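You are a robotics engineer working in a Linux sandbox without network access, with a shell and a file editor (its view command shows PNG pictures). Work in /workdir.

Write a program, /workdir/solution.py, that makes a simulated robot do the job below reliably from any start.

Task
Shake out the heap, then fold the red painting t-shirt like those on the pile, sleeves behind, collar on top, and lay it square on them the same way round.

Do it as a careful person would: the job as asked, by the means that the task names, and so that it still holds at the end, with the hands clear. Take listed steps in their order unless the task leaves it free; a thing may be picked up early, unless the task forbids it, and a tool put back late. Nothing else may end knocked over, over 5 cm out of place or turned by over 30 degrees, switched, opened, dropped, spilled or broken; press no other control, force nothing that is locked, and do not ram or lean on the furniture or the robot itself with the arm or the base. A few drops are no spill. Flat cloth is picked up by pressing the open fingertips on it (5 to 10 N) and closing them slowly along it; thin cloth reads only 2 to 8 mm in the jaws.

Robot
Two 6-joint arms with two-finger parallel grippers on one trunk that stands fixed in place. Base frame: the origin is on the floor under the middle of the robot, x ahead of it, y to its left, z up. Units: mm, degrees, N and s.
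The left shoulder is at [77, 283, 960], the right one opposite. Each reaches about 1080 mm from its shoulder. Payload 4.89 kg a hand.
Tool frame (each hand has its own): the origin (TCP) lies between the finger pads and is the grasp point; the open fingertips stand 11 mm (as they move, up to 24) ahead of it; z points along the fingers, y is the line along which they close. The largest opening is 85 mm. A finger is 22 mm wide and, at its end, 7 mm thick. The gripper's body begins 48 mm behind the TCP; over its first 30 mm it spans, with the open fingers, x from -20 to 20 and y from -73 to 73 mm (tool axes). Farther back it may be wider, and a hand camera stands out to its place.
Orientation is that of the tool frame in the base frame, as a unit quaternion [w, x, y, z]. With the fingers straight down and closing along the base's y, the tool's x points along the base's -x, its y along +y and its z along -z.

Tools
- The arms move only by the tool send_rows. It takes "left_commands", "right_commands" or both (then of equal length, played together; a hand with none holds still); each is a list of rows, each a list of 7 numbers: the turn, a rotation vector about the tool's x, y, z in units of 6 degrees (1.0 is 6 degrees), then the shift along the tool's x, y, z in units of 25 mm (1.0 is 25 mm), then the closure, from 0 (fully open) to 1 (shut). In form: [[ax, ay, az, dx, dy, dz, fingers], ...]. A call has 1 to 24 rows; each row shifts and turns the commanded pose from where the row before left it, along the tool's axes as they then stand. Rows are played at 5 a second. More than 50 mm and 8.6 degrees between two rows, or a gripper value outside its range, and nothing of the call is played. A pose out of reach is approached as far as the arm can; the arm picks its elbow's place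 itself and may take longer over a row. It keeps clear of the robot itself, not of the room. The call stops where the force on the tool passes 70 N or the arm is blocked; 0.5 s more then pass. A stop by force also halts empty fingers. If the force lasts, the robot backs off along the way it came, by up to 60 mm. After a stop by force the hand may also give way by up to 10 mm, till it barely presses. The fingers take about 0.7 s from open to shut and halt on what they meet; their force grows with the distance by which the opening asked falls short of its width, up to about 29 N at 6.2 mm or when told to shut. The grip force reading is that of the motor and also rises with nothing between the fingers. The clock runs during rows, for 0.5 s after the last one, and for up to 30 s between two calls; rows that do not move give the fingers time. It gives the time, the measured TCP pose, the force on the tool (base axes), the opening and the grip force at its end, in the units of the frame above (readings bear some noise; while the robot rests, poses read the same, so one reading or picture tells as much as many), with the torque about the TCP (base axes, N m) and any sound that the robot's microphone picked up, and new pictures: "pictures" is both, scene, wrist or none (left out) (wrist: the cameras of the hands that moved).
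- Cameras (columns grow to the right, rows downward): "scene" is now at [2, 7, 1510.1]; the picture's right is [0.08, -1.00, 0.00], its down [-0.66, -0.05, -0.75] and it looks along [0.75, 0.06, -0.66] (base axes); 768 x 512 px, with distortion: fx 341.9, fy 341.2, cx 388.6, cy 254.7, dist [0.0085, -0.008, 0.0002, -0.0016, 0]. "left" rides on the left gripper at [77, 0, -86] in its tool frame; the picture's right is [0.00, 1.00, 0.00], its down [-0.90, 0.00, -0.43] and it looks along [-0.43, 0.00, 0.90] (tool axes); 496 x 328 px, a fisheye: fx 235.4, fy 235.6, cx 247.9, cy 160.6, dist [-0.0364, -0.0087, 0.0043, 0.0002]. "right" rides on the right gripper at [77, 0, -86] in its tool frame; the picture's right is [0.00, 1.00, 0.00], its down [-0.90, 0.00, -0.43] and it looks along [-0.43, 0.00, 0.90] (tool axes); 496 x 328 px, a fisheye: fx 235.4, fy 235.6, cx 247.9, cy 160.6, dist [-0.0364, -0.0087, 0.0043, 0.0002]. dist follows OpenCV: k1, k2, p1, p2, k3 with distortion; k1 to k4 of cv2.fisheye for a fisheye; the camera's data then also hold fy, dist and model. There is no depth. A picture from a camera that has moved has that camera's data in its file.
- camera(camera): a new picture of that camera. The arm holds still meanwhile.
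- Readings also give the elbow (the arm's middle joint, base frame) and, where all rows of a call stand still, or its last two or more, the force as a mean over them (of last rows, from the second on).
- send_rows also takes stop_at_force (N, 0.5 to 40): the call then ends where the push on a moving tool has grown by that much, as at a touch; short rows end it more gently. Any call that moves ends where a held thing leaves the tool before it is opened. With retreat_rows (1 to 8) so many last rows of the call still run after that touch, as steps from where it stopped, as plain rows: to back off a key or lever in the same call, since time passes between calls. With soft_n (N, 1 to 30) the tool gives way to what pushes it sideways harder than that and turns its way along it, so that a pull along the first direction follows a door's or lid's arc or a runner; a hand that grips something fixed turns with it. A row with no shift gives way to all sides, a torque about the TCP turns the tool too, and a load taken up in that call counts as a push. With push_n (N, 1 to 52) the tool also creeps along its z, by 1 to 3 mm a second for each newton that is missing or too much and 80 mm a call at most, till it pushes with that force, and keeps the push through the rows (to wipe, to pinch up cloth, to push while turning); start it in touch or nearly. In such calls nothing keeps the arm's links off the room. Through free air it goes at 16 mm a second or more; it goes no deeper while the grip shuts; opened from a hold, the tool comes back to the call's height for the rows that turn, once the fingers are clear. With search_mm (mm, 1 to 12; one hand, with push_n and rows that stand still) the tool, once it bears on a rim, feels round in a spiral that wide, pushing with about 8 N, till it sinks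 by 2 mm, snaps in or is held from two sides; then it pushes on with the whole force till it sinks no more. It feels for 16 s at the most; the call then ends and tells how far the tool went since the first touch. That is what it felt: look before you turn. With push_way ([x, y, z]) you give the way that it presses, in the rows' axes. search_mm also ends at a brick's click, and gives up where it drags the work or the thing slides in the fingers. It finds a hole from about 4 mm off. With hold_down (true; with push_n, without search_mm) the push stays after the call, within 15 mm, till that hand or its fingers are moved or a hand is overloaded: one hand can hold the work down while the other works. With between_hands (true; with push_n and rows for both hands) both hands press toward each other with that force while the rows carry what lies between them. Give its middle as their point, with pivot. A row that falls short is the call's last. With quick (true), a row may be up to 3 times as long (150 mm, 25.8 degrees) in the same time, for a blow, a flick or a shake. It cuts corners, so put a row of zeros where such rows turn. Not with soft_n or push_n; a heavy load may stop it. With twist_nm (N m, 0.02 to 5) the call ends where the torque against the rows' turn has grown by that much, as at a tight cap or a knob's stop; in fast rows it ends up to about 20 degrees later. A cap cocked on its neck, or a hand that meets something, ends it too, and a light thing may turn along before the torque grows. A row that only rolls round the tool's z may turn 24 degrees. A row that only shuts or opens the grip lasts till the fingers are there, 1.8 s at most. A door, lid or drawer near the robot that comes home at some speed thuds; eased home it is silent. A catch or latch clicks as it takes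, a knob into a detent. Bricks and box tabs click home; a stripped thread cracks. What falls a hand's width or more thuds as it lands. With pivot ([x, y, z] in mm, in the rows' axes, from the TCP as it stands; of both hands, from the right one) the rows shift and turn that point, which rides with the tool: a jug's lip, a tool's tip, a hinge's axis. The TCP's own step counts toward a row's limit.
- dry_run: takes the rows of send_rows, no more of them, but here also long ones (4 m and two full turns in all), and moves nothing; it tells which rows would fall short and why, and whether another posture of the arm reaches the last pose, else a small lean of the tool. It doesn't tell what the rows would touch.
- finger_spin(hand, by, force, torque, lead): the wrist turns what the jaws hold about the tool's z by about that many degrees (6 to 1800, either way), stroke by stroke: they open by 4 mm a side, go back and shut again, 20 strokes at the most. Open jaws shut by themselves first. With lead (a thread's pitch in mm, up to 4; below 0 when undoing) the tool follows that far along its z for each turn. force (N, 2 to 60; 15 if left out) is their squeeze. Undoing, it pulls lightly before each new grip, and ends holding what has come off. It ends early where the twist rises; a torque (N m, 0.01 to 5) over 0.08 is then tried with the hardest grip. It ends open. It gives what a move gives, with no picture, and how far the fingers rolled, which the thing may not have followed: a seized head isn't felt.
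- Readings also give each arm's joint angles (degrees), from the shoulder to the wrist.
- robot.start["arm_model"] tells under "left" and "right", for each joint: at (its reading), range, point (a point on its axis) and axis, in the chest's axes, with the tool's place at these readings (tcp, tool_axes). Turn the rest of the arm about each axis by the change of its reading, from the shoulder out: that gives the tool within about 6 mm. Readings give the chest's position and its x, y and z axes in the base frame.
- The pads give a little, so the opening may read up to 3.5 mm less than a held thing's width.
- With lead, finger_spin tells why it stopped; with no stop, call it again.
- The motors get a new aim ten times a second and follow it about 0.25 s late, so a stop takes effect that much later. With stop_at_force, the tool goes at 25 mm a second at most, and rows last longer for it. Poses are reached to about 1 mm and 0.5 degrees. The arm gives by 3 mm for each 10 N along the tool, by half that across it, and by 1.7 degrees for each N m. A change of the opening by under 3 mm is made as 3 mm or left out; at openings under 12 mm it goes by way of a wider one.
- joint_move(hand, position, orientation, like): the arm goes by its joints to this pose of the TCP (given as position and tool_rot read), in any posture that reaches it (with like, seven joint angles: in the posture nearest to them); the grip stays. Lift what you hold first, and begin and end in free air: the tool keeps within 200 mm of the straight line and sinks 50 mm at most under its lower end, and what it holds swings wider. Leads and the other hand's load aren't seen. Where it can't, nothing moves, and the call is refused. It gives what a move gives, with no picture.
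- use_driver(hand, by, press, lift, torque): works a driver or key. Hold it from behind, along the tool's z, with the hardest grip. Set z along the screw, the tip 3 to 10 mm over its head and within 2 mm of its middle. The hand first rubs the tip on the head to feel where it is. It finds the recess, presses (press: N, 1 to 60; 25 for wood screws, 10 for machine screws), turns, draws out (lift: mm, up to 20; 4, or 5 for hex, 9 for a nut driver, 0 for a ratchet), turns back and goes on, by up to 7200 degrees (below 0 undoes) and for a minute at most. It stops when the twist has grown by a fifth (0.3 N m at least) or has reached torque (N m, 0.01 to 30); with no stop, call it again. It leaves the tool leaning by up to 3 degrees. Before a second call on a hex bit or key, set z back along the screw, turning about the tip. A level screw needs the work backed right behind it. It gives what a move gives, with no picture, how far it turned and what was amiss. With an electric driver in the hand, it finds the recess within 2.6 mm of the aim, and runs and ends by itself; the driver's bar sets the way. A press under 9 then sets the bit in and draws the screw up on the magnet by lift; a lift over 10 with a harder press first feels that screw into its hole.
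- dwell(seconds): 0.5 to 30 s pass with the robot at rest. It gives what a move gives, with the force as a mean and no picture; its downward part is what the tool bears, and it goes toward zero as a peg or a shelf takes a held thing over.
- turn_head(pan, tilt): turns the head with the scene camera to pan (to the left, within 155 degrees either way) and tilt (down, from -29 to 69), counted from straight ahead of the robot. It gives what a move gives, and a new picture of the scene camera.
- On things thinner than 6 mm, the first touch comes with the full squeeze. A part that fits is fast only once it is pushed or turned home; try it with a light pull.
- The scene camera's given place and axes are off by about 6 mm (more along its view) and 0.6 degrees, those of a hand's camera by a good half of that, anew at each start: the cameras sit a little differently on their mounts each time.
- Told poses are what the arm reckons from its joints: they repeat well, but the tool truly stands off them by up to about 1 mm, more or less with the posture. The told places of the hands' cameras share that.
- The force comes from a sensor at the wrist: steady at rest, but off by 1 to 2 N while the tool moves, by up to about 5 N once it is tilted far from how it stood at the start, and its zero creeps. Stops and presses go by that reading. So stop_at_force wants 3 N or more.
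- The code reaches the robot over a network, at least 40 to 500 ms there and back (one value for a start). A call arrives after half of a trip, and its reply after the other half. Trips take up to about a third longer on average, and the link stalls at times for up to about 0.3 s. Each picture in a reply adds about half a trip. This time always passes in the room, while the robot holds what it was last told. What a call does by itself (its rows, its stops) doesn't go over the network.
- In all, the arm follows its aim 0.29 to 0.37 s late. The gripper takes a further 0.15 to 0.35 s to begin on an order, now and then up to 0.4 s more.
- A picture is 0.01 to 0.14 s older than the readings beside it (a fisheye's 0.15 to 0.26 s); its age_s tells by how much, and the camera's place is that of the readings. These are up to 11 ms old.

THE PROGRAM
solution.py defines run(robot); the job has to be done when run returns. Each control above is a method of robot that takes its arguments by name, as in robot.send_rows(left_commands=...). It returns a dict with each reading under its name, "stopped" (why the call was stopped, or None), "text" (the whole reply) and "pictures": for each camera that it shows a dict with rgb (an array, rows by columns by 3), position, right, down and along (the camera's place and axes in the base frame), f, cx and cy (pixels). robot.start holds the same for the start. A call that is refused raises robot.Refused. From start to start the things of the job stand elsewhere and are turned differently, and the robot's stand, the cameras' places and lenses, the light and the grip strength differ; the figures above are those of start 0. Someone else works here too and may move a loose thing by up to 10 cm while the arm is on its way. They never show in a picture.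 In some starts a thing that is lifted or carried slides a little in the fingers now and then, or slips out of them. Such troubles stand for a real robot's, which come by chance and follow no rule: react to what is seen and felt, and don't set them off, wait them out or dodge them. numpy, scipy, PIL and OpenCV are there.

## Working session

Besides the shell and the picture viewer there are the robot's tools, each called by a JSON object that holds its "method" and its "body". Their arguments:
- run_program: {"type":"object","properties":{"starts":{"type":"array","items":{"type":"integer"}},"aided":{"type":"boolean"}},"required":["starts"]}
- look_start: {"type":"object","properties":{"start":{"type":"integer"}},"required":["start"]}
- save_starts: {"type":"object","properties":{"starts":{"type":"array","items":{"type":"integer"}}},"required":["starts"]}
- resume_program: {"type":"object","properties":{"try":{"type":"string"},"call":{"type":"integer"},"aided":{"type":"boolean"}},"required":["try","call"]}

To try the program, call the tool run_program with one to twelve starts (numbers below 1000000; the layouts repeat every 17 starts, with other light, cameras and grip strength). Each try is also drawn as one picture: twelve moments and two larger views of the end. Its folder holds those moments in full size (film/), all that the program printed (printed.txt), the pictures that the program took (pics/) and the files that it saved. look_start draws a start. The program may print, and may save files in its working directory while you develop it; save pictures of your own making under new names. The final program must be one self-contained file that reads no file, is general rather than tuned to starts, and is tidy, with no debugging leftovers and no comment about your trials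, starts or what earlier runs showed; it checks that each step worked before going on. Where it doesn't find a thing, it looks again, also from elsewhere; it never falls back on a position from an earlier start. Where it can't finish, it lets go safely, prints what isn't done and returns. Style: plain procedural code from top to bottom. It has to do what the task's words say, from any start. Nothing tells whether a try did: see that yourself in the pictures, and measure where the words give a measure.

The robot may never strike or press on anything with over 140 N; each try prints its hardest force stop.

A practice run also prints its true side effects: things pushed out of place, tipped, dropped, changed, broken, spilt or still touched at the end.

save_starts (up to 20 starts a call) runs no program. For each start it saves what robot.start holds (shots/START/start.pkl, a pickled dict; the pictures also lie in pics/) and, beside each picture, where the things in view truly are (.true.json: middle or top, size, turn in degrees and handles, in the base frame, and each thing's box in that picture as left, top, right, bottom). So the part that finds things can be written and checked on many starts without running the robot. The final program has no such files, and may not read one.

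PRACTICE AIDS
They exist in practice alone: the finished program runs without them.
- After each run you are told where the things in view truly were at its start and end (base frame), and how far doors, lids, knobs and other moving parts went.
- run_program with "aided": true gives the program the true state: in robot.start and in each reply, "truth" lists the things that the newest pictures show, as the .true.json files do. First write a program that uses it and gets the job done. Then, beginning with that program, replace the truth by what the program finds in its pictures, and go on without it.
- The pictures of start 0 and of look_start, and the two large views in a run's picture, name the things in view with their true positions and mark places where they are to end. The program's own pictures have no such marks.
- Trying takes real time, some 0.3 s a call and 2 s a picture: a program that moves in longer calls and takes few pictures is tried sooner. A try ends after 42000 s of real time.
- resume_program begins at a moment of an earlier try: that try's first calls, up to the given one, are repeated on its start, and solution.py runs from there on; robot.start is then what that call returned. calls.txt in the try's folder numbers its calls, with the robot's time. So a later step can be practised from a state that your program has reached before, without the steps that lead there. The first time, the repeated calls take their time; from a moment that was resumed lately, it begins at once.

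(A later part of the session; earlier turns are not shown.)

View /tmp/m2.png

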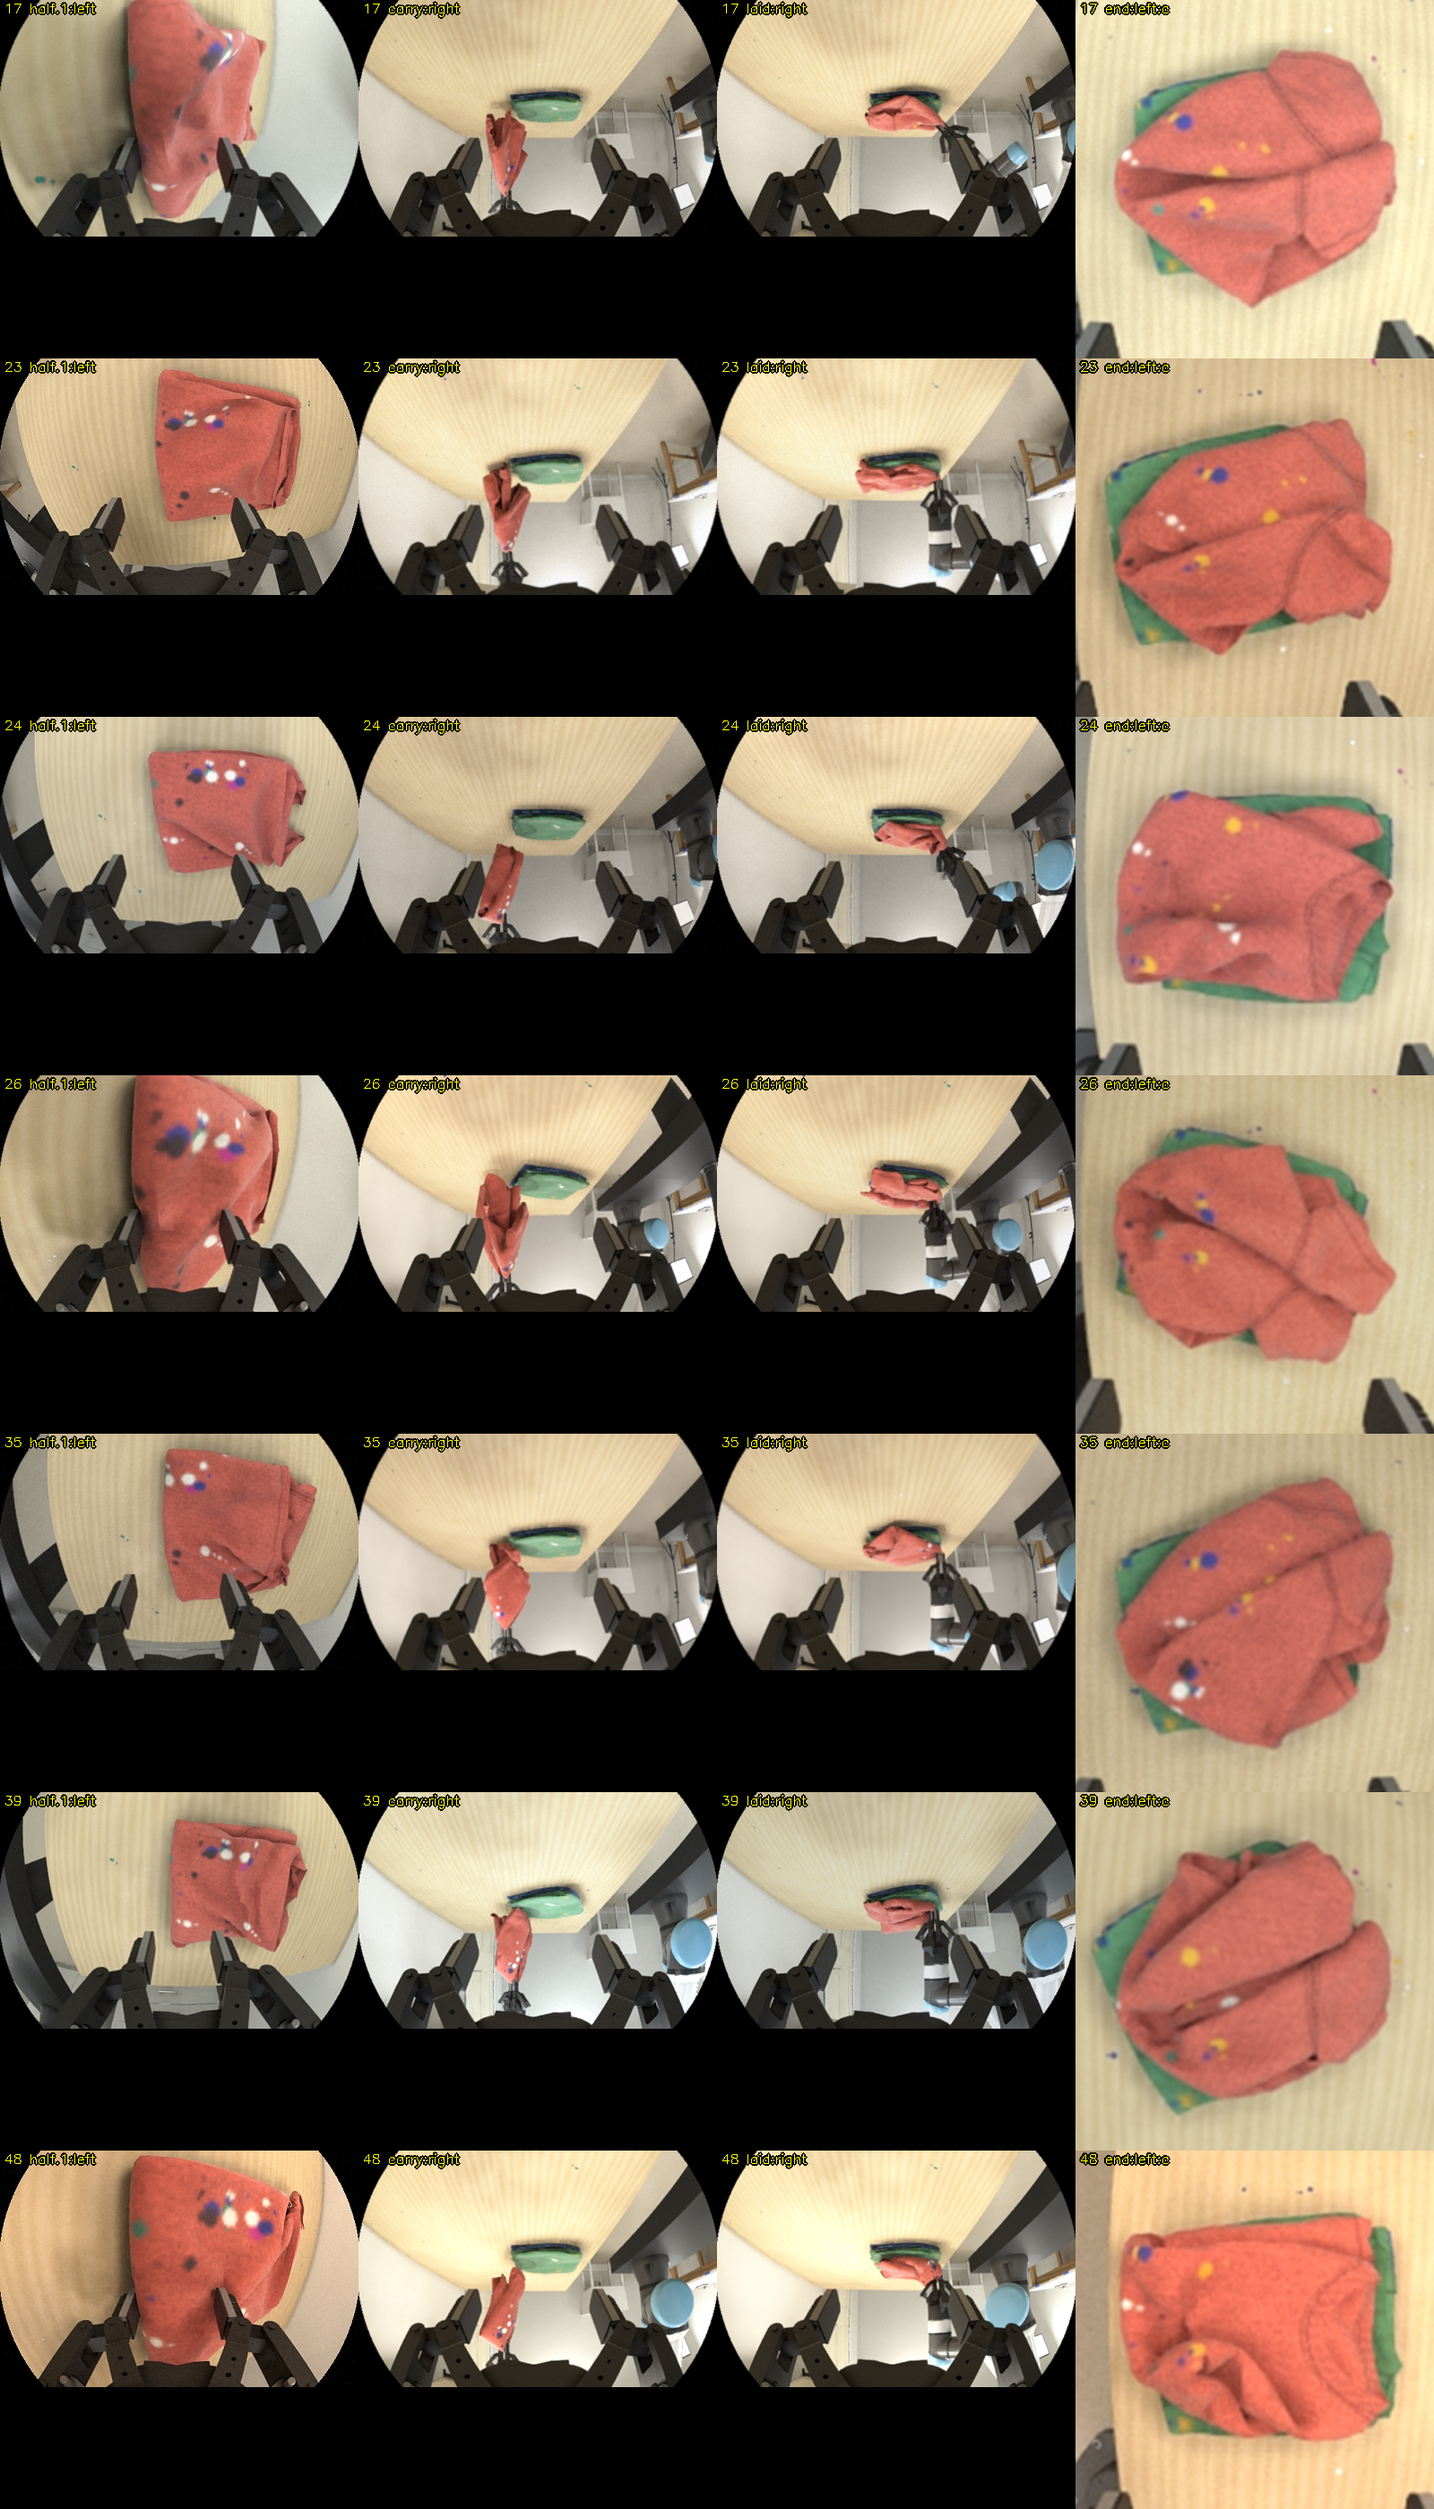

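```bash
cd /workdir/runs; for s in 19 25 30; do echo == $s; grep -B6 Traceback 008_start$s/log.txt | cut -c1-200; done; echo; grep -h "1P" 008_start*/log.txt | awk '{print $2}' | sort | uniq -c; for s in 17 23 24 25 35 39 48; do echo == $s; grep -h "1P" 008_start$s/log.txt | sed -E 's/real [0-9]+ //' | cut -c1-150; done; grep -B3 -A2 "70 N" 008_start35/log.txt 008_start38/log.txt | cut -c1-700; which gcc cc clang g++ tcc
```

```text
== 19
pose left [ 20. 280.] aside, lean (0.0, 0)
#56 sideL send8 real 5779 sim 189.5 l:[21, 278, 142] g50.1 f0.0 F[0, 0, 0] r:[625, -463, 268] g84.9 f0.1 F[0, 0, 0]  
   T [[3, 246, 16], [1, 320, 20], [363, 318, 18], [364, 270, 14]] neck [417, 293, 4] open 0.49 top 49.0
shift -6.0 0.0 0.024
#57 sideL send4 real 5791 sim 191.5 l:[13, 280, 31] g50.1 f0.0 F[0, 0, 1] r:[625, -463, 268] g84.9 f0.1 F[0, 0, 0]  
#58 sideL send1P real 5831 sim 194.0 l:[14, 280, 28] g0.0 f34.4 F[-2, 0, 8] r:[625, -464, 268] g84.9 f0.0 F[0, 0, 0]  
Traceback (most recent call last):
== 25
#51 sideL send4 real 5098 sim 158.4 l:[131, 368, 142] g50.5 f0.0 F[1, -1, 0] r:[131, 195, 141] g50.5 f0.2 F[0, -1, 1]  
   T [[123, 237, 26], [125, 316, 21], [496, 298, 38], [494, 279, 12]] neck [461, 284, 4] open 0.47 top 44.0
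shift 0.0 2.0 0.018
shift 0.0 -2.0 0.051
#52 sideL send4 real 5129 sim 160.0 l:[132, 355, 47] g50.5 f0.0 F[1, -1, 1] r:[130, 208, 42] g50.5 f0.0 F[0, -1, 1]  left hand out of reach, approached as far as the arm can: row 3 (row 3: the arm wou
#53 sideL send1P real 5332 sim 164.4 l:[132, 353, 30] g0.0 f27.4 F[0, -1, 8] r:[131, 210, 32] g1.5 f35.6 F[-1, -2, 6]  
Traceback (most recent call last):
== 30
pose left [ 84. 447.] aside, lean (0.0, 0)
#43 sideL send7 real 4129 sim 128.0 l:[85, 446, 138] g45.2 f0.0 F[0, 0, 0] r:[-7, -588, 269] g85.2 f0.0 F[1, 1, 0]  
   T [[94, 175, 3], [134, 337, 15], [203, 265, 7], [207, 227, 28]] neck [297, 270, 4] open 0.33 top 64.0
shift 0.0 0.0 0.314
#44 sideL send3 real 4149 sim 129.5 l:[83, 448, 27] g45.2 f0.0 F[0, 0, 0] r:[-7, -588, 269] g85.2 f0.1 F[0, 0, 0]  
#45 sideL send1P real 4205 sim 131.7 l:[83, 448, 26] g0.0 f25.2 F[0, 0, 1] r:[-7, -588, 269] g85.2 f0.2 F[0, 0, 0]  
Traceback (most recent call last):

     14 diag
     12 drag
     10 flat
      5 half
     12 heap
     33 sideL
     22 sideR
     12 sleeves
== 17
#12 heap send1P sim 25.2 l:[441, 183, 29] g8.1 f13.7 F[1, -1, 7] r:[39, -321, 270] g85.1 f0.0 F[0, 0, 0]  
#17 drag send1P sim 40.7 l:[147, 569, 194] g8.1 f13.5 F[0, 0, 0] r:[155, 202, 28] g4.4 f19.7 F[0, -1, 8]  
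#22 diag send1P sim 59.8 l:[39, 449, 34] g6.3 f11.5 F[-1, 0, 7] r:[336, 222, 28] g4.8 f3.9 F[-1, -1, 7]  
#27 sleeves send1P sim 78.9 l:[305, 428, 28] g3.7 f19.9 F[-1, 1, 7] r:[373, 132, 28] g4.1 f7.3 F[-1, 2, 6]  
#32 flat send1P sim 96.9 l:[45, 433, 28] g4.4 f19.6 F[-1, 0, 6] r:[51, 136, 29] g6.3 f8.1 F[0, 0, 7]  
#37 sideR send1P sim 112.8 l:[360, 84, 30] g6.3 f12.2 F[-1, 1, 6] r:[39, -320, 268] g84.7 f0.0 F[0, 0, 0]  
#41 sideR send1P sim 128.1 l:[164, 574, 309] g85.1 f0.1 F[0, 0, 0] r:[28, 115, 29] g3.0 f5.6 F[0, 0, 6]  
#45 sideL send1P sim 141.0 l:[360, 460, 28] g4.8 f19.3 F[0, -2, 6] r:[39, -320, 272] g85.1 f0.1 F[-1, 0, 0]  
#49 sideL send1P sim 154.6 l:[31, 420, 28] g4.4 f19.5 F[-3, 0, 14] r:[40, -320, 270] g85.1 f0.1 F[-1, 0, 0]  
#53 sideL send1P sim 169.3 l:[3, 355, 30] g4.1 f19.8 F[0, 0, 6] r:[6, 194, 32] g3.7 f19.9 F[-1, -2, 7]  
== 23
#12 heap send1P sim 25.8 l:[472, 148, 30] g8.1 f23.4 F[2, 1, 7] r:[516, -263, 270] g85.3 f0.0 F[0, 0, 0]  
#17 drag send1P sim 40.7 l:[240, 571, 196] g7.5 f22.9 F[0, 0, -1] r:[244, 231, 29] g4.4 f41.4 F[1, 1, 7]  
#22 diag send1P sim 56.9 l:[118, 445, 26] g4.7 f41.1 F[-2, 1, 8] r:[424, 216, 28] g3.6 f41.5 F[-1, 0, 7]  
#27 sleeves send1P sim 75.9 l:[359, 458, 28] g3.9 f11.4 F[-2, 1, 8] r:[443, 166, 29] g3.6 f35.8 F[-1, 0, 8]  
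#32 sideR send1P sim 92.9 l:[149, 95, 28] g2.3 f40.8 F[0, 1, 7] r:[473, 70, 30] g3.9 f40.6 F[-1, 1, 6]  
#36 sideL send1P sim 108.6 l:[125, 385, 28] g3.1 f40.8 F[1, 0, 6] r:[483, 422, 30] g4.7 f10.4 F[-2, 0, 8]  
#40 sideL send1P sim 121.0 l:[99, 329, 31] g1.6 f41.2 F[-1, 1, 7] r:[92, 186, 31] g2.1 f40.9 F[-1, 0, 6]  
#44 half send1P sim 135.8 l:[344, 277, 30] g3.9 f6.9 F[0, 1, 7] r:[518, -263, 269] g85.3 f0.0 F[0, 0, 0]  
== 24
#12 heap send1P sim 22.9 l:[513, 178, 29] g6.9 f34.8 F[1, -1, 7] r:[128, -317, 270] g85.3 f0.1 F[1, 0, 1]  
#17 drag send1P sim 38.3 l:[143, 571, 195] g6.9 f34.2 F[0, 0, -1] r:[113, 218, 30] g4.8 f43.1 F[1, 0, 7]  
#22 diag send1P sim 55.9 l:[41, 456, 28] g4.8 f42.5 F[1, 0, 7] r:[134, 122, 29] g4.8 f12.0 F[0, -1, 8]  
#27 sleeves send1P sim 72.7 l:[25, 390, 26] g6.9 f30.2 F[-1, 0, 7] r:[355, 132, 29] g4.1 f16.3 F[1, -2, 7]  
#32 sleeves send1P sim 90.0 l:[282, 455, 28] g2.8 f42.7 F[0, 0, 5] r:[360, 161, 28] g5.6 f7.0 F[-1, -1, 6]  
#37 flat send1P sim 103.8 l:[46, 428, 29] g3.6 f42.4 F[0, -1, 3] r:[42, 136, 29] g4.1 f42.5 F[0, -2, 9]  
#42 sideR send1P sim 118.0 l:[206, 578, 309] g85.3 f0.0 F[0, 0, 0] r:[326, 65, 29] g4.3 f42.3 F[0, 2, 8]  
#46 sideR send1P sim 129.9 l:[167, 584, 308] g85.3 f0.0 F[0, 0, 0] r:[75, 137, 28] g2.0 f42.9 F[0, 2, 8]  
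#50 sideL send1P sim 140.0 l:[375, 472, 28] g4.3 f31.9 F[0, -2, 7] r:[130, -317, 270] g84.8 f0.1 F[0, -1, 1]  
#54 sideL send1P sim 150.7 l:[64, 439, 28] g3.2 f42.6 F[-2, -1, 9] r:[128, -317, 270] g84.8 f0.1 F[0, -1, 0]  
#58 sideL send1P sim 164.9 l:[8, 355, 32] g4.8 f28.8 F[0, 0, 7] r:[21, 210, 32] g7.1 f16.0 F[0, 0, 7]  
#62 half send1P sim 176.5 l:[265, 292, 38] g7.6 f41.4 F[2, 0, 8] r:[130, -317, 272] g85.3 f0.1 F[0, -1, 1]  
== 25
#12 heap send1P sim 27.7 l:[526, 205, 29] g8.0 f16.0 F[2, -1, 6] r:[300, -384, 270] g85.2 f0.1 F[-1, 0, 1]  
#17 drag send1P sim 45.3 l:[282, 570, 196] g8.0 f15.9 F[0, -1, 0] r:[308, 206, 29] g5.2 f8.6 F[0, -1, 7]  
#22 diag send1P sim 60.8 l:[159, 445, 28] g6.5 f22.5 F[-1, -1, 6] r:[475, 189, 28] g4.0 f35.5 F[-1, -1, 6]  
#27 sleeves send1P sim 78.7 l:[414, 444, 28] g3.2 f35.2 F[0, -1, 8] r:[491, 155, 28] g4.8 f10.3 F[-1, -1, 8]  
#32 flat send1P sim 93.9 l:[171, 420, 28] g4.5 f35.5 F[1, 0, 6] r:[175, 136, 28] g4.0 f35.7 F[0, 0, 6]  
#37 sideR send1P sim 113.1 l:[513, 94, 30] g6.8 f4.7 F[0, 1, 7] r:[299, -384, 270] g85.2 f0.1 F[0, -1, 0]  
#41 sideR send1P sim 124.6 l:[141, 162, 28] g4.5 f35.9 F[2, 0, 7] r:[300, -384, 270] g85.2 f0.1 F[0, 0, 0]  
#45 sideL send1P sim 140.3 l:[496, 506, 28] g4.8 f9.1 F[0, -2, 7] r:[299, -383, 270] g85.2 f0.0 F[-1, -1, 0]  
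#49 sideL send1P sim 151.2 l:[178, 433, 28] g3.2 f35.8 F[0, -1, 5] r:[302, -384, 268] g85.2 f0.0 F[-1, 0, 1]  
#53 sideL send1P sim 164.4 l:[132, 353, 30] g0.0 f27.4 F[0, -1, 8] r:[131, 210, 32] g1.5 f35.6 F[-1, -2, 6]  
== 35
#12 heap send1P sim 29.4 l:[406, 116, 29] g7.2 f11.3 F[1, 0, 6] r:[185, -394, 270] g85.2 f0.1 F[0, 1, 0]  
#17 drag send1P sim 45.0 l:[179, 571, 196] g7.2 f10.8 F[0, -1, -1] r:[205, 228, 28] g3.6 f29.1 F[1, 0, 6]  
#22 diag send1P sim 61.1 l:[66, 454, 26] g6.0 f15.2 F[1, 0, 1] r:[364, 194, 29] g4.8 f6.4 F[0, 0, 4] STOP stopped in row 1 (left hand): the force on t
#27 sleeves send1P sim 79.9 l:[306, 451, 28] g3.2 f28.4 F[-1, 0, 9] r:[385, 162, 28] g4.8 f7.8 F[0, 0, 7]  stops so far: 1, the hardest at 70 N
#32 flat send1P sim 98.7 l:[68, 428, 28] g4.0 f29.1 F[0, 0, 7] r:[79, 143, 28] g4.4 f7.7 F[0, 0, 7]  stops so far: 1, the hardest at 70 N
#37 sideR send1P sim 113.7 l:[56, 124, 28] g3.6 f28.6 F[0, 0, 2] r:[184, -392, 269] g85.2 f0.1 F[0, 0, 0]  stops so far: 1, the hardest at 70 N
#41 sideR send1P sim 125.9 l:[392, 108, 29] g4.0 f28.8 F[-1, 2, 7] r:[186, -394, 268] g85.2 f0.1 F[0, 1, 0]  stops so far: 1, the hardest at 70 N
#45 sideL send1P sim 139.3 l:[52, 411, 28] g4.0 f28.2 F[1, 0, 8] r:[186, -394, 269] g85.2 f0.1 F[0, 1, 1]  stops so far: 1, the hardest at 70 N
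#49 sideL send1P sim 151.4 l:[391, 450, 29] g5.6 f19.3 F[1, 1, 7] r:[186, -394, 268] g85.2 f0.1 F[0, 1, 0]  stops so far: 1, the hardest at 70 N
#53 sideL send1P sim 165.3 l:[32, 350, 31] g1.2 f29.2 F[-1, -1, 8] r:[18, 188, 33] g4.0 f28.7 F[0, -1, 7]  stops so far: 1, the hardest at 70 N
#57 half send1P sim 178.1 l:[233, 279, 33] g2.9 f28.4 F[-1, 0, 5] r:[187, -394, 271] g85.2 f0.1 F[0, 1, 0]  stops so far: 1, the hardest at 70 N
== 39
#12 heap send1P sim 27.0 l:[478, 210, 28] g7.5 f22.9 F[1, 0, 7] r:[245, -230, 270] g85.3 f0.1 F[0, 0, 0]  
#17 drag send1P sim 45.4 l:[197, 570, 195] g7.2 f22.5 F[0, 0, -1] r:[189, 220, 28] g5.2 f5.2 F[1, 0, 7]  
#22 diag send1P sim 61.2 l:[79, 466, 26] g1.7 f24.4 F[-2, 1, 10] r:[384, 219, 28] g4.1 f24.2 F[0, -1, 8]  
#27 sleeves send1P sim 79.0 l:[403, 369, 29] g4.1 f24.2 F[-1, 1, 7] r:[357, 119, 30] g6.7 f9.5 F[0, 1, 7]  
#32 sideR send1P sim 98.4 l:[352, 105, 30] g5.2 f16.7 F[0, 1, 7] r:[108, 117, 30] g6.1 f12.5 F[0, -1, 6]  
#36 sideL send1P sim 114.3 l:[407, 391, 28] g6.1 f18.6 F[-1, -1, 9] r:[104, 402, 28] g5.5 f5.0 F[0, -2, 8]  
#40 sideL send1P sim 127.2 l:[48, 322, 34] g6.7 f19.3 F[1, 2, 8] r:[58, 191, 33] g6.4 f19.5 F[1, -1, 8]  
#44 half send1P sim 141.2 l:[255, 248, 34] g4.3 f25.2 F[-1, 1, 6] r:[248, -229, 274] g85.3 f0.0 F[0, 0, 0]  
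== 48
#12 heap send1P sim 28.1 l:[382, 134, 29] g6.3 f22.2 F[0, 0, 7] r:[233, -286, 270] g85.1 f0.1 F[0, 0, 0]  
#17 drag send1P sim 43.8 l:[215, 570, 195] g5.9 f21.7 F[0, 0, 0] r:[140, 216, 28] g5.3 f43.7 F[-1, 1, 7]  
#22 diag send1P sim 59.2 l:[360, 450, 28] g3.6 f44.0 F[1, 0, 4] r:[427, 158, 28] g3.6 f34.5 F[0, 1, 8]  
#27 flat send1P sim 74.5 l:[112, 429, 28] g4.0 f44.1 F[2, 0, 9] r:[114, 131, 29] g4.3 f44.2 F[2, 1, 6]  
#32 sideR send1P sim 93.0 l:[278, 579, 308] g85.1 f0.1 F[1, 1, 0] r:[426, 90, 28] g5.6 f7.2 F[-1, 2, 7]  
#36 sideR send1P sim 104.1 l:[233, 585, 309] g85.1 f0.0 F[1, 0, 0] r:[111, 130, 28] g2.6 f43.7 F[-1, 1, 6]  
#40 sideL send1P sim 119.7 l:[410, 518, 28] g4.0 f13.1 F[2, -1, 8] r:[233, -287, 271] g85.1 f0.0 F[0, 0, 0]  
#44 sideL send1P sim 134.9 l:[127, 424, 28] g4.0 f14.2 F[1, 0, 10] r:[234, -287, 269] g85.1 f0.2 F[0, 0, 0]  
#48 sideL send1P sim 146.7 l:[62, 349, 29] g2.6 f43.5 F[0, 0, 6] r:[72, 199, 32] g4.0 f43.9 F[0, -1, 6]  
008_start35/log.txt-shift 2.0 -14.0 0.173
008_start35/log.txt-shift -4.0 -4.0 0.012
008_start35/log.txt-#21 diag send4 real 1634 sim 58.7 l:[66, 454, 27] g50.4 f0.0 F[0, 0, 0] r:[364, 193, 27] g50.4 f0.0 F[0, 1, 2]  
008_start35/log.txt:#22 diag send1P real 1748 sim 61.1 l:[66, 454, 26] g6.0 f15.2 F[1, 0, 1] r:[364, 194, 29] g4.8 f6.4 F[0, 0, 4] STOP stopped in row 1 (left hand): the force on the tool passed its limit at 70 N (the readings are from after the stop); the commanded pose is now the measured one stops so far: 1, the hardest at 70 N | stopped in row 1 (left hand): the force on the tool passed its limit at 70 N (the readings are from after the stop); the commanded pose is now the measured one
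008_start35/log.txt:#23 sleeves send22 real 2138 sim 66.7 l:[69, 428, 38] g4.8 f28.7 F[1, 0, 0] r:[70, 42, 37] g4.4 f4.1 F[0, 0, 0]  stops so far: 1, the hardest at 70 N
008_start35/log.txt:#24 sleeves send7 real 2269 sim 70.1 l:[267, 373, 309] g85.2 f0.1 F[0, 0, 0] r:[269, 97, 309] g85.2 f0.1 F[0, 1, 0]  stops so far: 1, the hardest at 70 N
008_start35/log.txt-   T [[410, 141, 4], [315, 479, 15], [1, 406, 3], [69, 10, 19]] neck [180, 269, 15] open 0.64 top 42.0
008_start35/log.txt-hem [314. 483.   0.] [404. 146.   0.] 349 1.0
008_start35/log.txt-spots 5
008_start35/log.txt-pose left [307. 461.] aside, lean (0.0, 0)
008_start35/log.txt-pose right [386. 162.] aside, lean (0.0, 0)
008_start35/log.txt:#25 sleeves send3 real 2276 sim 72.2 l:[308, 460, 138] g45.2 f0.1 F[0, 0, 0] r:[386, 162, 138] g45.2 f0.0 F[0, 1, 1]  stops so far: 1, the hardest at 70 N
008_start35/log.txt-   T [[410, 141, 4], [315, 479, 15], [1, 406, 3], [69, 10, 19]] neck [180, 269, 15] open 0.64 top 42.0
008_start35/log.txt-shift 0.0 -10.0 0.017
008_start35/log.txt-shift 0.0 0.0 0.011
008_start35/log.txt:#26 sleeves send3 real 2300 sim 74.0 l:[306, 451, 27] g45.2 f0.0 F[0, 1, 0] r:[386, 161, 27] g45.2 f0.1 F[1, 1, 1]  stops so far: 1, the hardest at 70 N
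008_start35/log.txt:#27 sleeves send1P real 2550 sim 79.9 l:[306, 451, 28] g3.2 f28.4 F[-1, 0, 9] r:[385, 162, 28] g4.8 f7.8 F[0, 0, 7]  stops so far: 1, the hardest at 70 N
008_start35/log.txt:#28 flat send22 real 2818 sim 85.2 l:[70, 429, 37] g2.9 f28.9 F[0, 0, 1] r:[70, 131, 34] g4.4 f7.1 F[0, 1, 1]  stops so far: 1, the hardest at 70 N
008_start35/log.txt:#29 flat send7 real 2957 sim 88.7 l:[303, 418, 307] g85.2 f0.0 F[0, 0, 0] r:[303, 140, 308] g85.2 f0.1 F[0, 1, 1]  stops so far: 1, the hardest at 70 N
008_start35/log.txt-   T [[83, 108, 24], [64, 450, 31], [413, 414, 46], [401, 181, 40]] neck [352, 284, 4] open 0.7 top 49.0
008_start35/log.txt-spots 0 area 132828.0
--
008_start35/log.txt-hem [ 62. 123.   0.] [ 43. 447.   0.] 324 1.02
008_start35/log.txt-pose left [ 58. 428.] aside, lean (0.0, 0)
008_start35/log.txt-pose right [ 73. 144.] aside, lean (0.0, 0)
008_start35/log.txt:#30 flat send4 real 2963 sim 91.0 l:[57, 428, 137] g45.2 f0.0 F[0, 0, 0] r:[73, 144, 138] g45.2 f0.0 F[0, 1, 0]  stops so far: 1, the hardest at 70 N
008_start35/log.txt-   T [[83, 108, 24], [64, 450, 31], [413, 414, 46], [401, 181, 40]] neck [352, 284, 4] open 0.7 top 49.0
008_start35/log.txt-shift 10.0 0.0 0.027
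008_start35/log.txt-shift 6.0 -2.0 0.038
008_start35/log.txt:#31 flat send3 real 2990 sim 92.8 l:[68, 428, 28] g45.2 f0.0 F[0, 1, -1] r:[79, 143, 28] g45.2 f0.0 F[0, 0, 0]  stops so far: 1, the hardest at 70 N
008_start35/log.txt:#32 flat send1P real 3345 sim 98.7 l:[68, 428, 28] g4.0 f29.1 F[0, 0, 7] r:[79, 143, 28] g4.4 f7.7 F[0, 0, 7]  stops so far: 1, the hardest at 70 N
008_start35/log.txt:#33 flat send23 real 3620 sim 104.4 l:[69, 422, 35] g4.0 f29.2 F[1, 1, 0] r:[70, 137, 35] g4.4 f7.4 F[1, 1, 1]  stops so far: 1, the hardest at 70 N
008_start35/log.txt:#34 flat send7 real 3716 sim 107.5 l:[303, 417, 309] g85.2 f0.0 F[1, 0, 0] r:[301, 141, 309] g85.2 f0.0 F[0, 1, 1]  stops so far: 1, the hardest at 70 N
008_start35/log.txt-   T [[29, 111, 18], [36, 439, 14], [427, 442, 25], [403, 156, 33]] neck [426, 283, 4] open 0.83 top 36.0
008_start35/log.txt-shape flat [ 25. 277.] 0.9 len 429 
008_start35/log.txt-     L [165, 169, 170, 168, 174, 173, 173, 173, 170, 170, 170, 169, 169, 171, 182, 190, 196, 201, 207, 209, 207] 
008_start35/log.txt-     R [-165, -163, -166, -166, -168, -171, -173, -173, -176, -178, -178, -179, -179, -183, -188, -190, -194, -197, -195, -201, -167]
008_start35/log.txt-pose left [ 53. 130.] aside, lean (0.0, 0)
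008_start35/log.txt:#35 sideR send6 real 3726 sim 110.0 l:[52, 132, 136] g45.2 f0.1 F[0, 0, 1] r:[184, -392, 269] g85.2 f0.0 F[1, 2, 0]  stops so far: 1, the hardest at 70 N
008_start35/log.txt-   T [[29, 111, 18], [36, 439, 14], [427, 442, 25], [403, 156, 33]] neck [426, 283, 4] open 0.83 top 36.0
008_start35/log.txt-shift 2.0 -6.0 0.027
008_start35/log.txt:#36 sideR send3 real 3749 sim 111.8 l:[55, 123, 28] g45.2 f0.0 F[0, 0, 0] r:[184, -393, 269] g85.2 f0.0 F[0, 0, 0]  stops so far: 1, the hardest at 70 N
008_start35/log.txt:#37 sideR send1P real 3825 sim 113.7 l:[56, 124, 28] g3.6 f28.6 F[0, 0, 2] r:[184, -392, 269] g85.2 f0.1 F[0, 0, 0]  stops so far: 1, the hardest at 70 N
008_start35/log.txt:#38 sideR send20 real 4005 sim 119.0 l:[240, 418, 310] g85.2 f0.0 F[1, 0, 0] r:[240, 144, 309] g85.2 f0.1 F[0, 1, 1]  stops so far: 1, the hardest at 70 N
< truncated lines 153-227 >
...start38/log.txt-shift 0.0 4.0 0.021
008_start38/log.txt:#11 heap send3 real 101 sim 20.6 l:[405, 136, 25] g60.0 f0.6 F[0, 1, 2] r:[238, -349, 270] g85.1 f0.0 F[0, 0, 0]  stops so far: 1, the hardest at 70 N
008_start38/log.txt:#12 heap send1P real 246 sim 23.1 l:[405, 135, 29] g6.9 f16.3 F[0, -1, 7] r:[238, -349, 270] g85.1 f0.1 F[0, 0, 0]  stops so far: 1, the hardest at 70 N
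008_start38/log.txt:#13 heap send16 real 450 sim 27.7 l:[217, 68, 585] g6.9 f16.7 F[0, 1, -1] r:[238, -349, 270] g85.1 f0.1 F[0, 0, 0]  stops so far: 1, the hardest at 70 N
008_start38/log.txt:#14 hang send14 real 598 sim 31.2 l:[221, 572, 197] g6.9 f16.2 F[0, 1, 0] r:[219, 147, 254] g85.1 f0.1 F[0, 0, 0]  stops so far: 1, the hardest at 70 N
008_start38/log.txt-   T [[230, 204, 5], [182, 361, 28], [232, 570, 169], [111, 234, 15]] neck [217, 438, 31] open 0.33 top 199.0
008_start38/log.txt-check h0 [240. 204.   0.] -101 dist [ 10. 168. 366. 132.]
008_start38/log.txt-pose right [244. 225.] aside, lean (0.0, 0)
008_start38/log.txt:#15 drag send3 real 663 sim 32.5 l:[221, 572, 197] g6.9 f16.6 F[0, 0, 1] r:[245, 224, 137] g50.4 f0.0 F[0, 0, 0]  stops so far: 1, the hardest at 70 N
008_start38/log.txt-   T [[230, 204, 5], [182, 361, 28], [232, 570, 169], [111, 234, 15]] neck [217, 438, 31] open 0.33 top 199.0
008_start38/log.txt-shift -2.0 -2.0 0.01
008_start38/log.txt:#16 drag send4 real 732 sim 34.0 l:[221, 572, 197] g6.9 f16.5 F[0, 1, 1] r:[243, 224, 27] g50.4 f0.3 F[0, 0, 1]  stops so far: 1, the hardest at 70 N
008_start38/log.txt:#17 drag send1P real 1000 sim 39.7 l:[221, 572, 197] g6.9 f16.8 F[0, 1, 1] r:[242, 224, 28] g4.8 f7.3 F[-1, 2, 7]  stops so far: 1, the hardest at 70 N
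008_start38/log.txt:#18 diag send22 real 1276 sim 45.0 l:[109, 424, 36] g6.9 f16.6 F[2, 0, 6] r:[109, 47, 36] g4.4 f6.6 F[0, 1, 0]  stops so far: 1, the hardest at 70 N
008_start38/log.txt:#19 diag send7 real 1452 sim 49.0 l:[310, 373, 306] g85.1 f0.1 F[0, 0, 1] r:[307, 96, 310] g85.1 f0.0 F[0, 0, 0]  stops so far: 1, the hardest at 70 N
008_start38/log.txt-   T [[101, 35, 12], [128, 209, 7], [121, 415, 41], [457, 203, 8]] neck [245, 328, 4] open 0.46 top 70.0
008_start38/log.txt-hem [413. 298.   0.] [456. 187.   0.] 119 0.48
--
008_start38/log.txt-check s3 [458. 190.   0.] -29 dist [389. 331. 406.  14.]
008_start38/log.txt-pose left [104. 453.] aside, lean (0.0, 0)
008_start38/log.txt-pose right [437. 201.] aside, lean (0.0, 0)
008_start38/log.txt:#20 diag send4 real 1457 sim 50.5 l:[104, 452, 136] g50.4 f0.1 F[0, 0, 0] r:[437, 201, 136] g50.4 f0.0 F[0, 0, 0]  stops so far: 1, the hardest at 70 N
008_start38/log.txt-   T [[101, 35, 12], [128, 209, 7], [121, 415, 41], [457, 203, 8]] neck [245, 328, 4] open 0.46 top 70.0
008_start38/log.txt-shift 12.0 -6.0 0.075
008_start38/log.txt-shift 2.0 6.0 0.011
008_start38/log.txt:#21 diag send4 real 1547 sim 53.1 l:[118, 447, 29] g50.4 f1.9 F[-1, 1, 9] r:[440, 208, 27] g50.4 f0.1 F[0, 0, 0]  stops so far: 1, the hardest at 70 N
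008_start38/log.txt:#22 diag send1P real 1925 sim 58.8 l:[117, 447, 33] g9.2 f22.5 F[-1, 1, 7] r:[440, 208, 29] g3.9 f5.3 F[-1, -1, 7]  stops so far: 1, the hardest at 70 N
008_start38/log.txt:#23 sleeves send22 real 2412 sim 63.9 l:[110, 432, 38] g8.5 f21.2 F[1, 0, 3] r:[109, 38, 35] g3.9 f5.5 F[0, 0, 0]  stops so far: 1, the hardest at 70 N
008_start38/log.txt:#24 sleeves send7 real 2506 sim 66.3 l:[309, 371, 306] g85.1 f0.1 F[0, 1, 1] r:[309, 98, 308] g85.1 f0.1 F[0, 0, 0]  stops so far: 1, the hardest at 70 N
008_start38/log.txt-   T [[459, 187, 4], [355, 451, 8], [59, 418, 10], [102, 23, 19]] neck [209, 286, 10] open 0.61 top 49.0
008_start38/log.txt-hem [354. 478.   0.] [461. 181.   0.] 315 0.98
008_start38/log.txt-spots 6
008_start38/log.txt-pose left [348. 455.] aside, lean (0.0, 0)
008_start38/log.txt-pose right [442. 196.] aside, lean (0.0, 0)
008_start38/log.txt:#25 sleeves send4 real 2512 sim 68.0 l:[348, 455, 138] g45.3 f0.1 F[0, 1, 0] r:[441, 196, 138] g45.3 f0.1 F[0, 1, 0]  stops so far: 1, the hardest at 70 N
008_start38/log.txt-   T [[459, 187, 4], [355, 451, 8], [59, 418, 10], [102, 23, 19]] neck [209, 286, 10] open 0.61 top 49.0
008_start38/log.txt-shift 0.0 0.0 0.008
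008_start38/log.txt-shift 0.0 2.0 0.012
008_start38/log.txt:#26 sleeves send3 real 2529 sim 69.4 l:[348, 455, 28] g45.5 f0.3 F[0, 1, 2] r:[442, 197, 27] g45.3 f0.3 F[0, 0, 1]  stops so far: 1, the hardest at 70 N
008_start38/log.txt:#27 sleeves send1P real 2600 sim 71.2 l:[348, 455, 29] g2.3 f23.4 F[-1, 1, 8] r:[442, 198, 28] g3.7 f22.5 F[-1, -1, 8]  stops so far: 1, the hardest at 70 N
008_start38/log.txt:#28 flat send22 real 2900 sim 76.3 l:[110, 418, 36] g2.3 f23.0 F[1, 0, 0] r:[110, 143, 34] g3.2 f22.6 F[1, 0, 1]  stops so far: 1, the hardest at 70 N
008_start38/log.txt:#29 flat send7 real 2994 sim 79.4 l:[342, 419, 309] g85.1 f0.1 F[0, 1, 1] r:[342, 143, 308] g85.1 f0.0 F[0, 0, 0]  stops so far: 1, the hardest at 70 N
008_start38/log.txt-   T [[129, 125, 18], [102, 429, 6], [483, 401, 10], [444, 96, 44]] neck [365, 275, 4] open 0.64 top 44.0
008_start38/log.txt-spots 0 area 120504.0
--
008_start38/log.txt-hem [111. 125.   0.] [112. 440.   0.] 315 0.99
008_start38/log.txt-pose left [125. 420.] aside, lean (0.0, 0)
008_start38/log.txt-pose right [124. 145.] aside, lean (0.0, 0)
008_start38/log.txt:#30 flat send4 real 3001 sim 81.0 l:[125, 420, 137] g45.3 f0.0 F[1, 1, 0] r:[124, 146, 138] g45.3 f0.0 F[0, 0, 0]  stops so far: 1, the hardest at 70 N
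008_start38/log.txt-   T [[129, 125, 18], [102, 429, 6], [483, 401, 10], [444, 96, 44]] neck [365, 275, 4] open 0.64 top 44.0
008_start38/log.txt-shift 0.0 0.0 0.009
008_start38/log.txt-shift 8.0 0.0 0.021
008_start38/log.txt:#31 flat send3 real 3053 sim 82.5 l:[125, 420, 28] g45.3 f0.0 F[0, 1, 1] r:[132, 146, 27] g45.5 f0.0 F[0, 0, 2]  stops so far: 1, the hardest at 70 N
008_start38/log.txt:#32 flat send1P real 3249 sim 85.9 l:[125, 420, 28] g3.2 f22.9 F[2, 0, 7] r:[133, 146, 29] g6.4 f14.6 F[1, -1, 7]  stops so far: 1, the hardest at 70 N
008_start38/log.txt:#33 flat send23 real 3503 sim 91.3 l:[109, 417, 36] g3.2 f22.4 F[0, 1, 0] r:[109, 142, 37] g6.4 f14.4 F[1, 1, 1]  stops so far: 1, the hardest at 70 N
008_start38/log.txt:#34 flat send7 real 3579 sim 94.6 l:[342, 419, 309] g85.1 f0.0 F[0, 1, 0] r:[342, 143, 307] g85.1 f0.0 F[0, 0, 0]  stops so far: 1, the hardest at 70 N
008_start38/log.txt-   T [[72, 143, 24], [106, 427, 4], [454, 442, 38], [436, 102, 12]] neck [523, 239, 10] open 0.79 top 38.0
008_start38/log.txt-shape flat [101. 277.] -4.6 len 431 
008_start38/log.txt-     L [163, 162, 161, 161, 161, 163, 164, 164, 165, 165, 165, 164, 170, 188, 197, 205, 217, 226, 209, 169, 108] 
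008_start38/log.txt-     R [-154, -157, -160, -160, -162, -163, -163, -165, -166, -166, -167, -177, -185, -194, -198, -206, -217, -220, -182, -149, -109]
008_start38/log.txt-pose right [423.  56.] aside, lean (0.0, 0)
008_start38/log.txt:#35 sideR send6 real 3586 sim 96.5 l:[282, 579, 309] g85.1 f0.1 F[0, 0, 0] r:[424, 56, 138] g45.3 f0.0 F[0, 0, 0]  stops so far: 1, the hardest at 70 N
008_start38/log.txt-   T [[72, 143, 24], [106, 427, 4], [454, 442, 38], [436, 102, 12]] neck [523, 239, 10] open 0.79 top 38.0
008_start38/log.txt-shift -6.0 6.0 0.024
008_start38/log.txt:#36 sideR send3 real 3605 sim 97.9 l:[282, 579, 310] g85.1 f0.1 F[0, 1, 1] r:[417, 62, 28] g45.3 f0.2 F[0, 0, 2]  stops so far: 1, the hardest at 70 N
008_start38/log.txt:#37 sideR send1P real 3677 sim 99.5 l:[282, 579, 309] g85.1 f0.0 F[0, 1, 1] r:[417, 63, 30] g3.9 f22.4 F[0, 2, 7]  stops so far: 1, the hardest at 70 N
008_start38/log.txt:#38 sideR send20 real 3858 sim 105.0 l:[316, 398, 308] g85.1 f0.0 F[0, 1, 0] r:[316, 122, 310] g84.9 f0.1 F[0, 0, 0]  stops so far: 1, the hardest at 70 N
008_start38/log.txt-   T [[75, 134, 16], [107, 428, 4], [455, 442, 38], [437, 248, 9]] neck [529, 231, 4] open 0.69 top 40.0
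008_start38/log.txt-pose left [104. 133.] aside, lean (0.0, 0)
008_start38/log.txt:#39 sideR send6 real 3866 sim 106.9 l:[103, 134, 136] g45.3 f0.0 F[0, 1, 1] r:[237, -349, 270] g84.9 f0.1 F[0, 1, 0]  stops so far: 1, the hardest at 70 N
008_start38/log.txt-   T [[75, 134, 16], [107, 428, 4], [455, 442, 38], [437, 248, 9]] neck [529, 231, 4] open 0.69 top 40.0
008_start38/log.txt-shift -6.0 8.0 0.034
008_start38/log.txt:#40 sideR send3 real 3887 sim 108.2 l:[99, 141, 28] g45.5 f0.1 F[0, 1, 1] r:[237, -350, 270] g84.9 f0.1 F[0, 1, 0]  stops so far: 1, the hardest at 70 N
008_start38/log.txt:#41 sideR send1P real 3999 sim 110.7 l:[100, 141, 29] g4.8 f22.9 F[-1, 2, 8] r:[236, -350, 270] g84.9 f0.1 F[0, 0, 0]  stops so far: 1, the hardest at 70 N
008_start38/log.txt:#42 sideR send20 real 4155 sim 116.1 l:[316, 397, 310] g85.1 f0.0 F[0, 1, 0] r:[317, 122, 310] g85.1 f0.2 F[0, 0, 1]  stops so far: 1, the hardest at 70 N
008_start38/log.txt-   T [[96, 251, 18], [106, 418, 4], [453, 441, 38], [436, 249, 9]] neck [529, 231, 5] open 0.65 top 53.0
008_start38/log.txt-pose left [459. 445.] aside, lean (0.0, 0)
008_start38/log.txt:#43 sideL send6 real 4161 sim 118.1 l:[459, 446, 137] g44.9 f0.0 F[1, 0, 0] r:[238, -350, 269] g84.9 f0.0 F[0, 1, 0]  stops so far: 1, the hardest at 70 N
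008_start38/log.txt-   T [[96, 251, 18], [106, 418, 4], [453, 441, 38], [436, 249, 9]] neck [529, 231, 5] open 0.65 top 53.0
008_start38/log.txt-shift 0.0 4.0 0.054
008_start38/log.txt:#44 sideL send3 real 4181 sim 119.4 l:[459, 450, 28] g45.3 f0.2 F[0, 1, 2] r:[238, -350, 270] g84.9 f0.1 F[0, 0, 0]  stops so far: 1, the hardest at 70 N
008_start38/log.txt:#45 sideL send1P real 4261 sim 121.3 l:[459, 449, 29] g4.4 f22.8 F[1, 0, 6] r:[238, -350, 270] g84.9 f0.1 F[0, 0, 0]  stops so far: 1, the hardest at 70 N
008_start38/log.txt:#46 sideL send20 real 4423 sim 126.5 l:[317, 397, 310] g85.1 f0.1 F[0, 1, 0] r:[315, 122, 310] g84.9 f0.1 F[0, 0, 0]  stops so far: 1, the hardest at 70 N
008_start38/log.txt-   T [[97, 249, 18], [112, 418, 4], [423, 251, 20], [439, 247, 15]] neck [532, 241, 4] open 0.54 top 53.0
008_start38/log.txt-pose left [129. 408.] aside, lean (0.0, 0)
008_start38/log.txt:#47 sideL send6 real 4429 sim 128.4 l:[129, 408, 138] g45.3 f0.3 F[1, 1, -1] r:[238, -350, 269] g84.9 f0.0 F[0, 0, 0]  stops so far: 1, the hardest at 70 N
008_start38/log.txt-   T [[97, 249, 18], [112, 418, 4], [423, 251, 20], [439, 247, 15]] neck [532, 241, 4] open 0.54 top 53.0
008_start38/log.txt-shift 0.0 6.0 0.029
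008_start38/log.txt:#48 sideL send3 real 4447 sim 129.8 l:[129, 414, 28] g45.3 f0.1 F[1, 1, 1] r:[238, -350, 270] g84.9 f0.1 F[0, 0, 0]  stops so far: 1, the hardest at 70 N
008_start38/log.txt:#49 sideL send1P real 4516 sim 131.7 l:[129, 414, 29] g2.8 f22.9 F[0, 1, 6] r:[238, -350, 270] g84.9 f0.0 F[0, 0, 0]  stops so far: 1, the hardest at 70 N
008_start38/log.txt:#50 sideL send20 real 4669 sim 137.1 l:[314, 397, 311] g85.1 f0.0 F[0, 1, 0] r:[316, 122, 309] g85.1 f0.0 F[0, 0, 0]  stops so far: 1, the hardest at 70 N
008_start38/log.txt-   T [[98, 265, 17], [90, 329, 31], [421, 252, 19], [439, 249, 14]] neck [532, 241, 4] open 0.51 top 52.0
008_start38/log.txt-shape strip [ 85. 289.] -6.2 len 455 
008_start38/log.txt-     L [81, 87, 94, 98, 100, 104, 106, 108, 109, 109, 111, 111, 111, 109, 111, 111, 111, 110, 110, 108, 104, 96] 
008_start38/log.txt-     R [-92, -92, -90, -91, -98, -103, -107, -109, -109, -111, -111, -112, -111, -111, -110, -108, -108, -109, -108, -108, -106, -105]
008_start38/log.txt-pose left [103. 287.] aside, lean (0.0, 0)
008_start38/log.txt:#51 sideL send6 real 4676 sim 139.1 l:[102, 289, 141] g50.4 f0.0 F[0, 1, 0] r:[237, -350, 271] g84.9 f0.2 F[0, 0, 0]  stops so far: 1, the hardest at 70 N
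008_start38/log.txt-   T [[98, 265, 17], [90, 329, 31], [421, 252, 19], [439, 249, 14]] neck [532, 241, 4] open 0.51 top 52.0
008_start38/log.txt-shift 2.0 0.0 0.031
008_start38/log.txt:#52 sideL send4 real 4697 sim 140.6 l:[106, 287, 32] g50.4 f0.0 F[0, 1, 1] r:[237, -350, 271] g84.9 f0.0 F[0, 0, 0]  stops so far: 1, the hardest at 70 N
008_start38/log.txt:#53 sideL send1P real 4779 sim 142.8 l:[106, 287, 30] g3.2 f22.8 F[2, 1, 6] r:[237, -350, 271] g84.9 f0.1 F[0, 0, 0]  stops so far: 1, the hardest at 70 N
008_start38/log.txt:#54 half send17 real 4949 sim 148.1 l:[372, 202, 260] g85.1 f0.1 F[1, 0, 1] r:[238, -350, 270] g84.9 f0.1 F[0, 0, 0]  stops so far: 1, the hardest at 70 N
008_start38/log.txt-   T [[335, 253, 11], [364, 256, 12], [417, 253, 14], [434, 251, 11]] neck [526, 241, 4] open 0.33 top 67.0
008_start38/log.txt-shape packet [212. 260.] -0.6 len 321 
008_start38/log.txt-     L [-12, 14, 42, 85, 107, 109, 109, 109, 110, 110, 108, 106, 103, 101, 93] 
008_start38/log.txt-     R [-58, -68, -78, -93, -97, -101, -101, -103, -104, -106, -106, -108, -110, -111, -103]
008_start38/log.txt:#55 half send10 real 4982 sim 151.3 l:[234, 259, 39] g60.5 f0.1 F[0, 2, -2] r:[239, -350, 270] g84.9 f0.1 F[0, 0, 0]  stops so far: 1, the hardest at 70 N
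008_start38/log.txt-   T [[335, 253, 11], [364, 256, 12], [417, 253, 14], [434, 251, 11]] neck [526, 241, 4] open 0.33 top 67.0
008_start38/log.txt:#56 half send1 real 5251 sim 157.0 l:[234, 259, 39] g3.2 f3.5 F[0, 3, -2] r:[239, -350, 270] g84.9 f0.0 F[0, 0, 0]  stops so far: 1, the hardest at 70 N
008_start38/log.txt-   T [[335, 253, 11], [362, 257, 12], [417, 253, 14], [433, 251, 11]] neck [526, 241, 4] open 0.32 top 66.0
008_start38/log.txt:#57 half send4 real 5316 sim 158.5 l:[258, 259, 137] g3.2 f3.6 F[0, 2, -2] r:[239, -350, 270] g84.9 f0.0 F[0, 0, 0]  stops so far: 1, the hardest at 70 N
008_start38/log.txt:#58 half send24 real 5538 sim 163.9 l:[346, 670, 409] g3.2 f3.4 F[1, 1, 0] r:[238, -350, 270] g84.9 f0.1 F[0, 0, 0]  stops so far: 1, the hardest at 70 N
008_start38/log.txt:#59 carry send6 real 5589 sim 165.9 l:[346, 670, 409] g3.2 f3.1 F[0, 2, 0] r:[202, 240, 231] g84.9 f0.1 F[1, -2, 0]  stops so far: 1, the hardest at 70 N
008_start38/log.txt-   T [[351, 691, 188], [329, 703, 272], [364, 634, 8], [341, 593, 7]] neck [383, 599, 4] open 0.13 top 398.0
008_start38/log.txt:#60 carry send20 real 5751 sim 170.7 l:[16, 670, 83] g3.7 f3.2 F[0, 1, 1] r:[202, 240, 231] g84.9 f0.1 F[1, -2, 0]  stops so far: 1, the hardest at 70 N
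008_start38/log.txt-#61 laid came0 real 5754 sim 170.7 l:[16, 670, 83] g3.7 f3.2 F[0, 1, 1] r:[202, 240, 231] g84.9 f0.1 F[1, -2, 0]  taken
008_start38/log.txt-   T [[223, 712, 49], [125, 710, 45], [364, 636, 16], [338, 593, 11]] neck [383, 598, 4] open 0.32 top 93.0
008_start38/log.txt:#62 end send15 real 5811 sim 175.2 l:[163, 612, 318] g85.1 f0.0 F[0, 1, 0] r:[202, 240, 231] g84.9 f0.0 F[0, -2, 0]  stops so far: 1, the hardest at 70 N
008_start38/log.txt-   T [[225, 711, 50], [128, 710, 45], [364, 635, 14], [338, 593, 10]] neck [383, 598, 4] open 0.32 top 91.0
008_start38/log.txt-final off 57 9 turn -25 size 350 x 193 fill 0.69which: no gcc in (/usr/local/sbin:/usr/local/bin:/usr/sbin:/usr/bin:/sbin:/bin)
which: no cc in (/usr/local/sbin:/usr/local/bin:/usr/sbin:/usr/bin:/sbin:/bin)
which: no clang in (/usr/local/sbin:/usr/local/bin:/usr/sbin:/usr/bin:/sbin:/bin)
which: no g++ in (/usr/local/sbin:/usr/local/bin:/usr/sbin:/usr/bin:/sbin:/bin)
which: no tcc in (/usr/local/sbin:/usr/local/bin:/usr/sbin:/usr/bin:/sbin:/bin)
```

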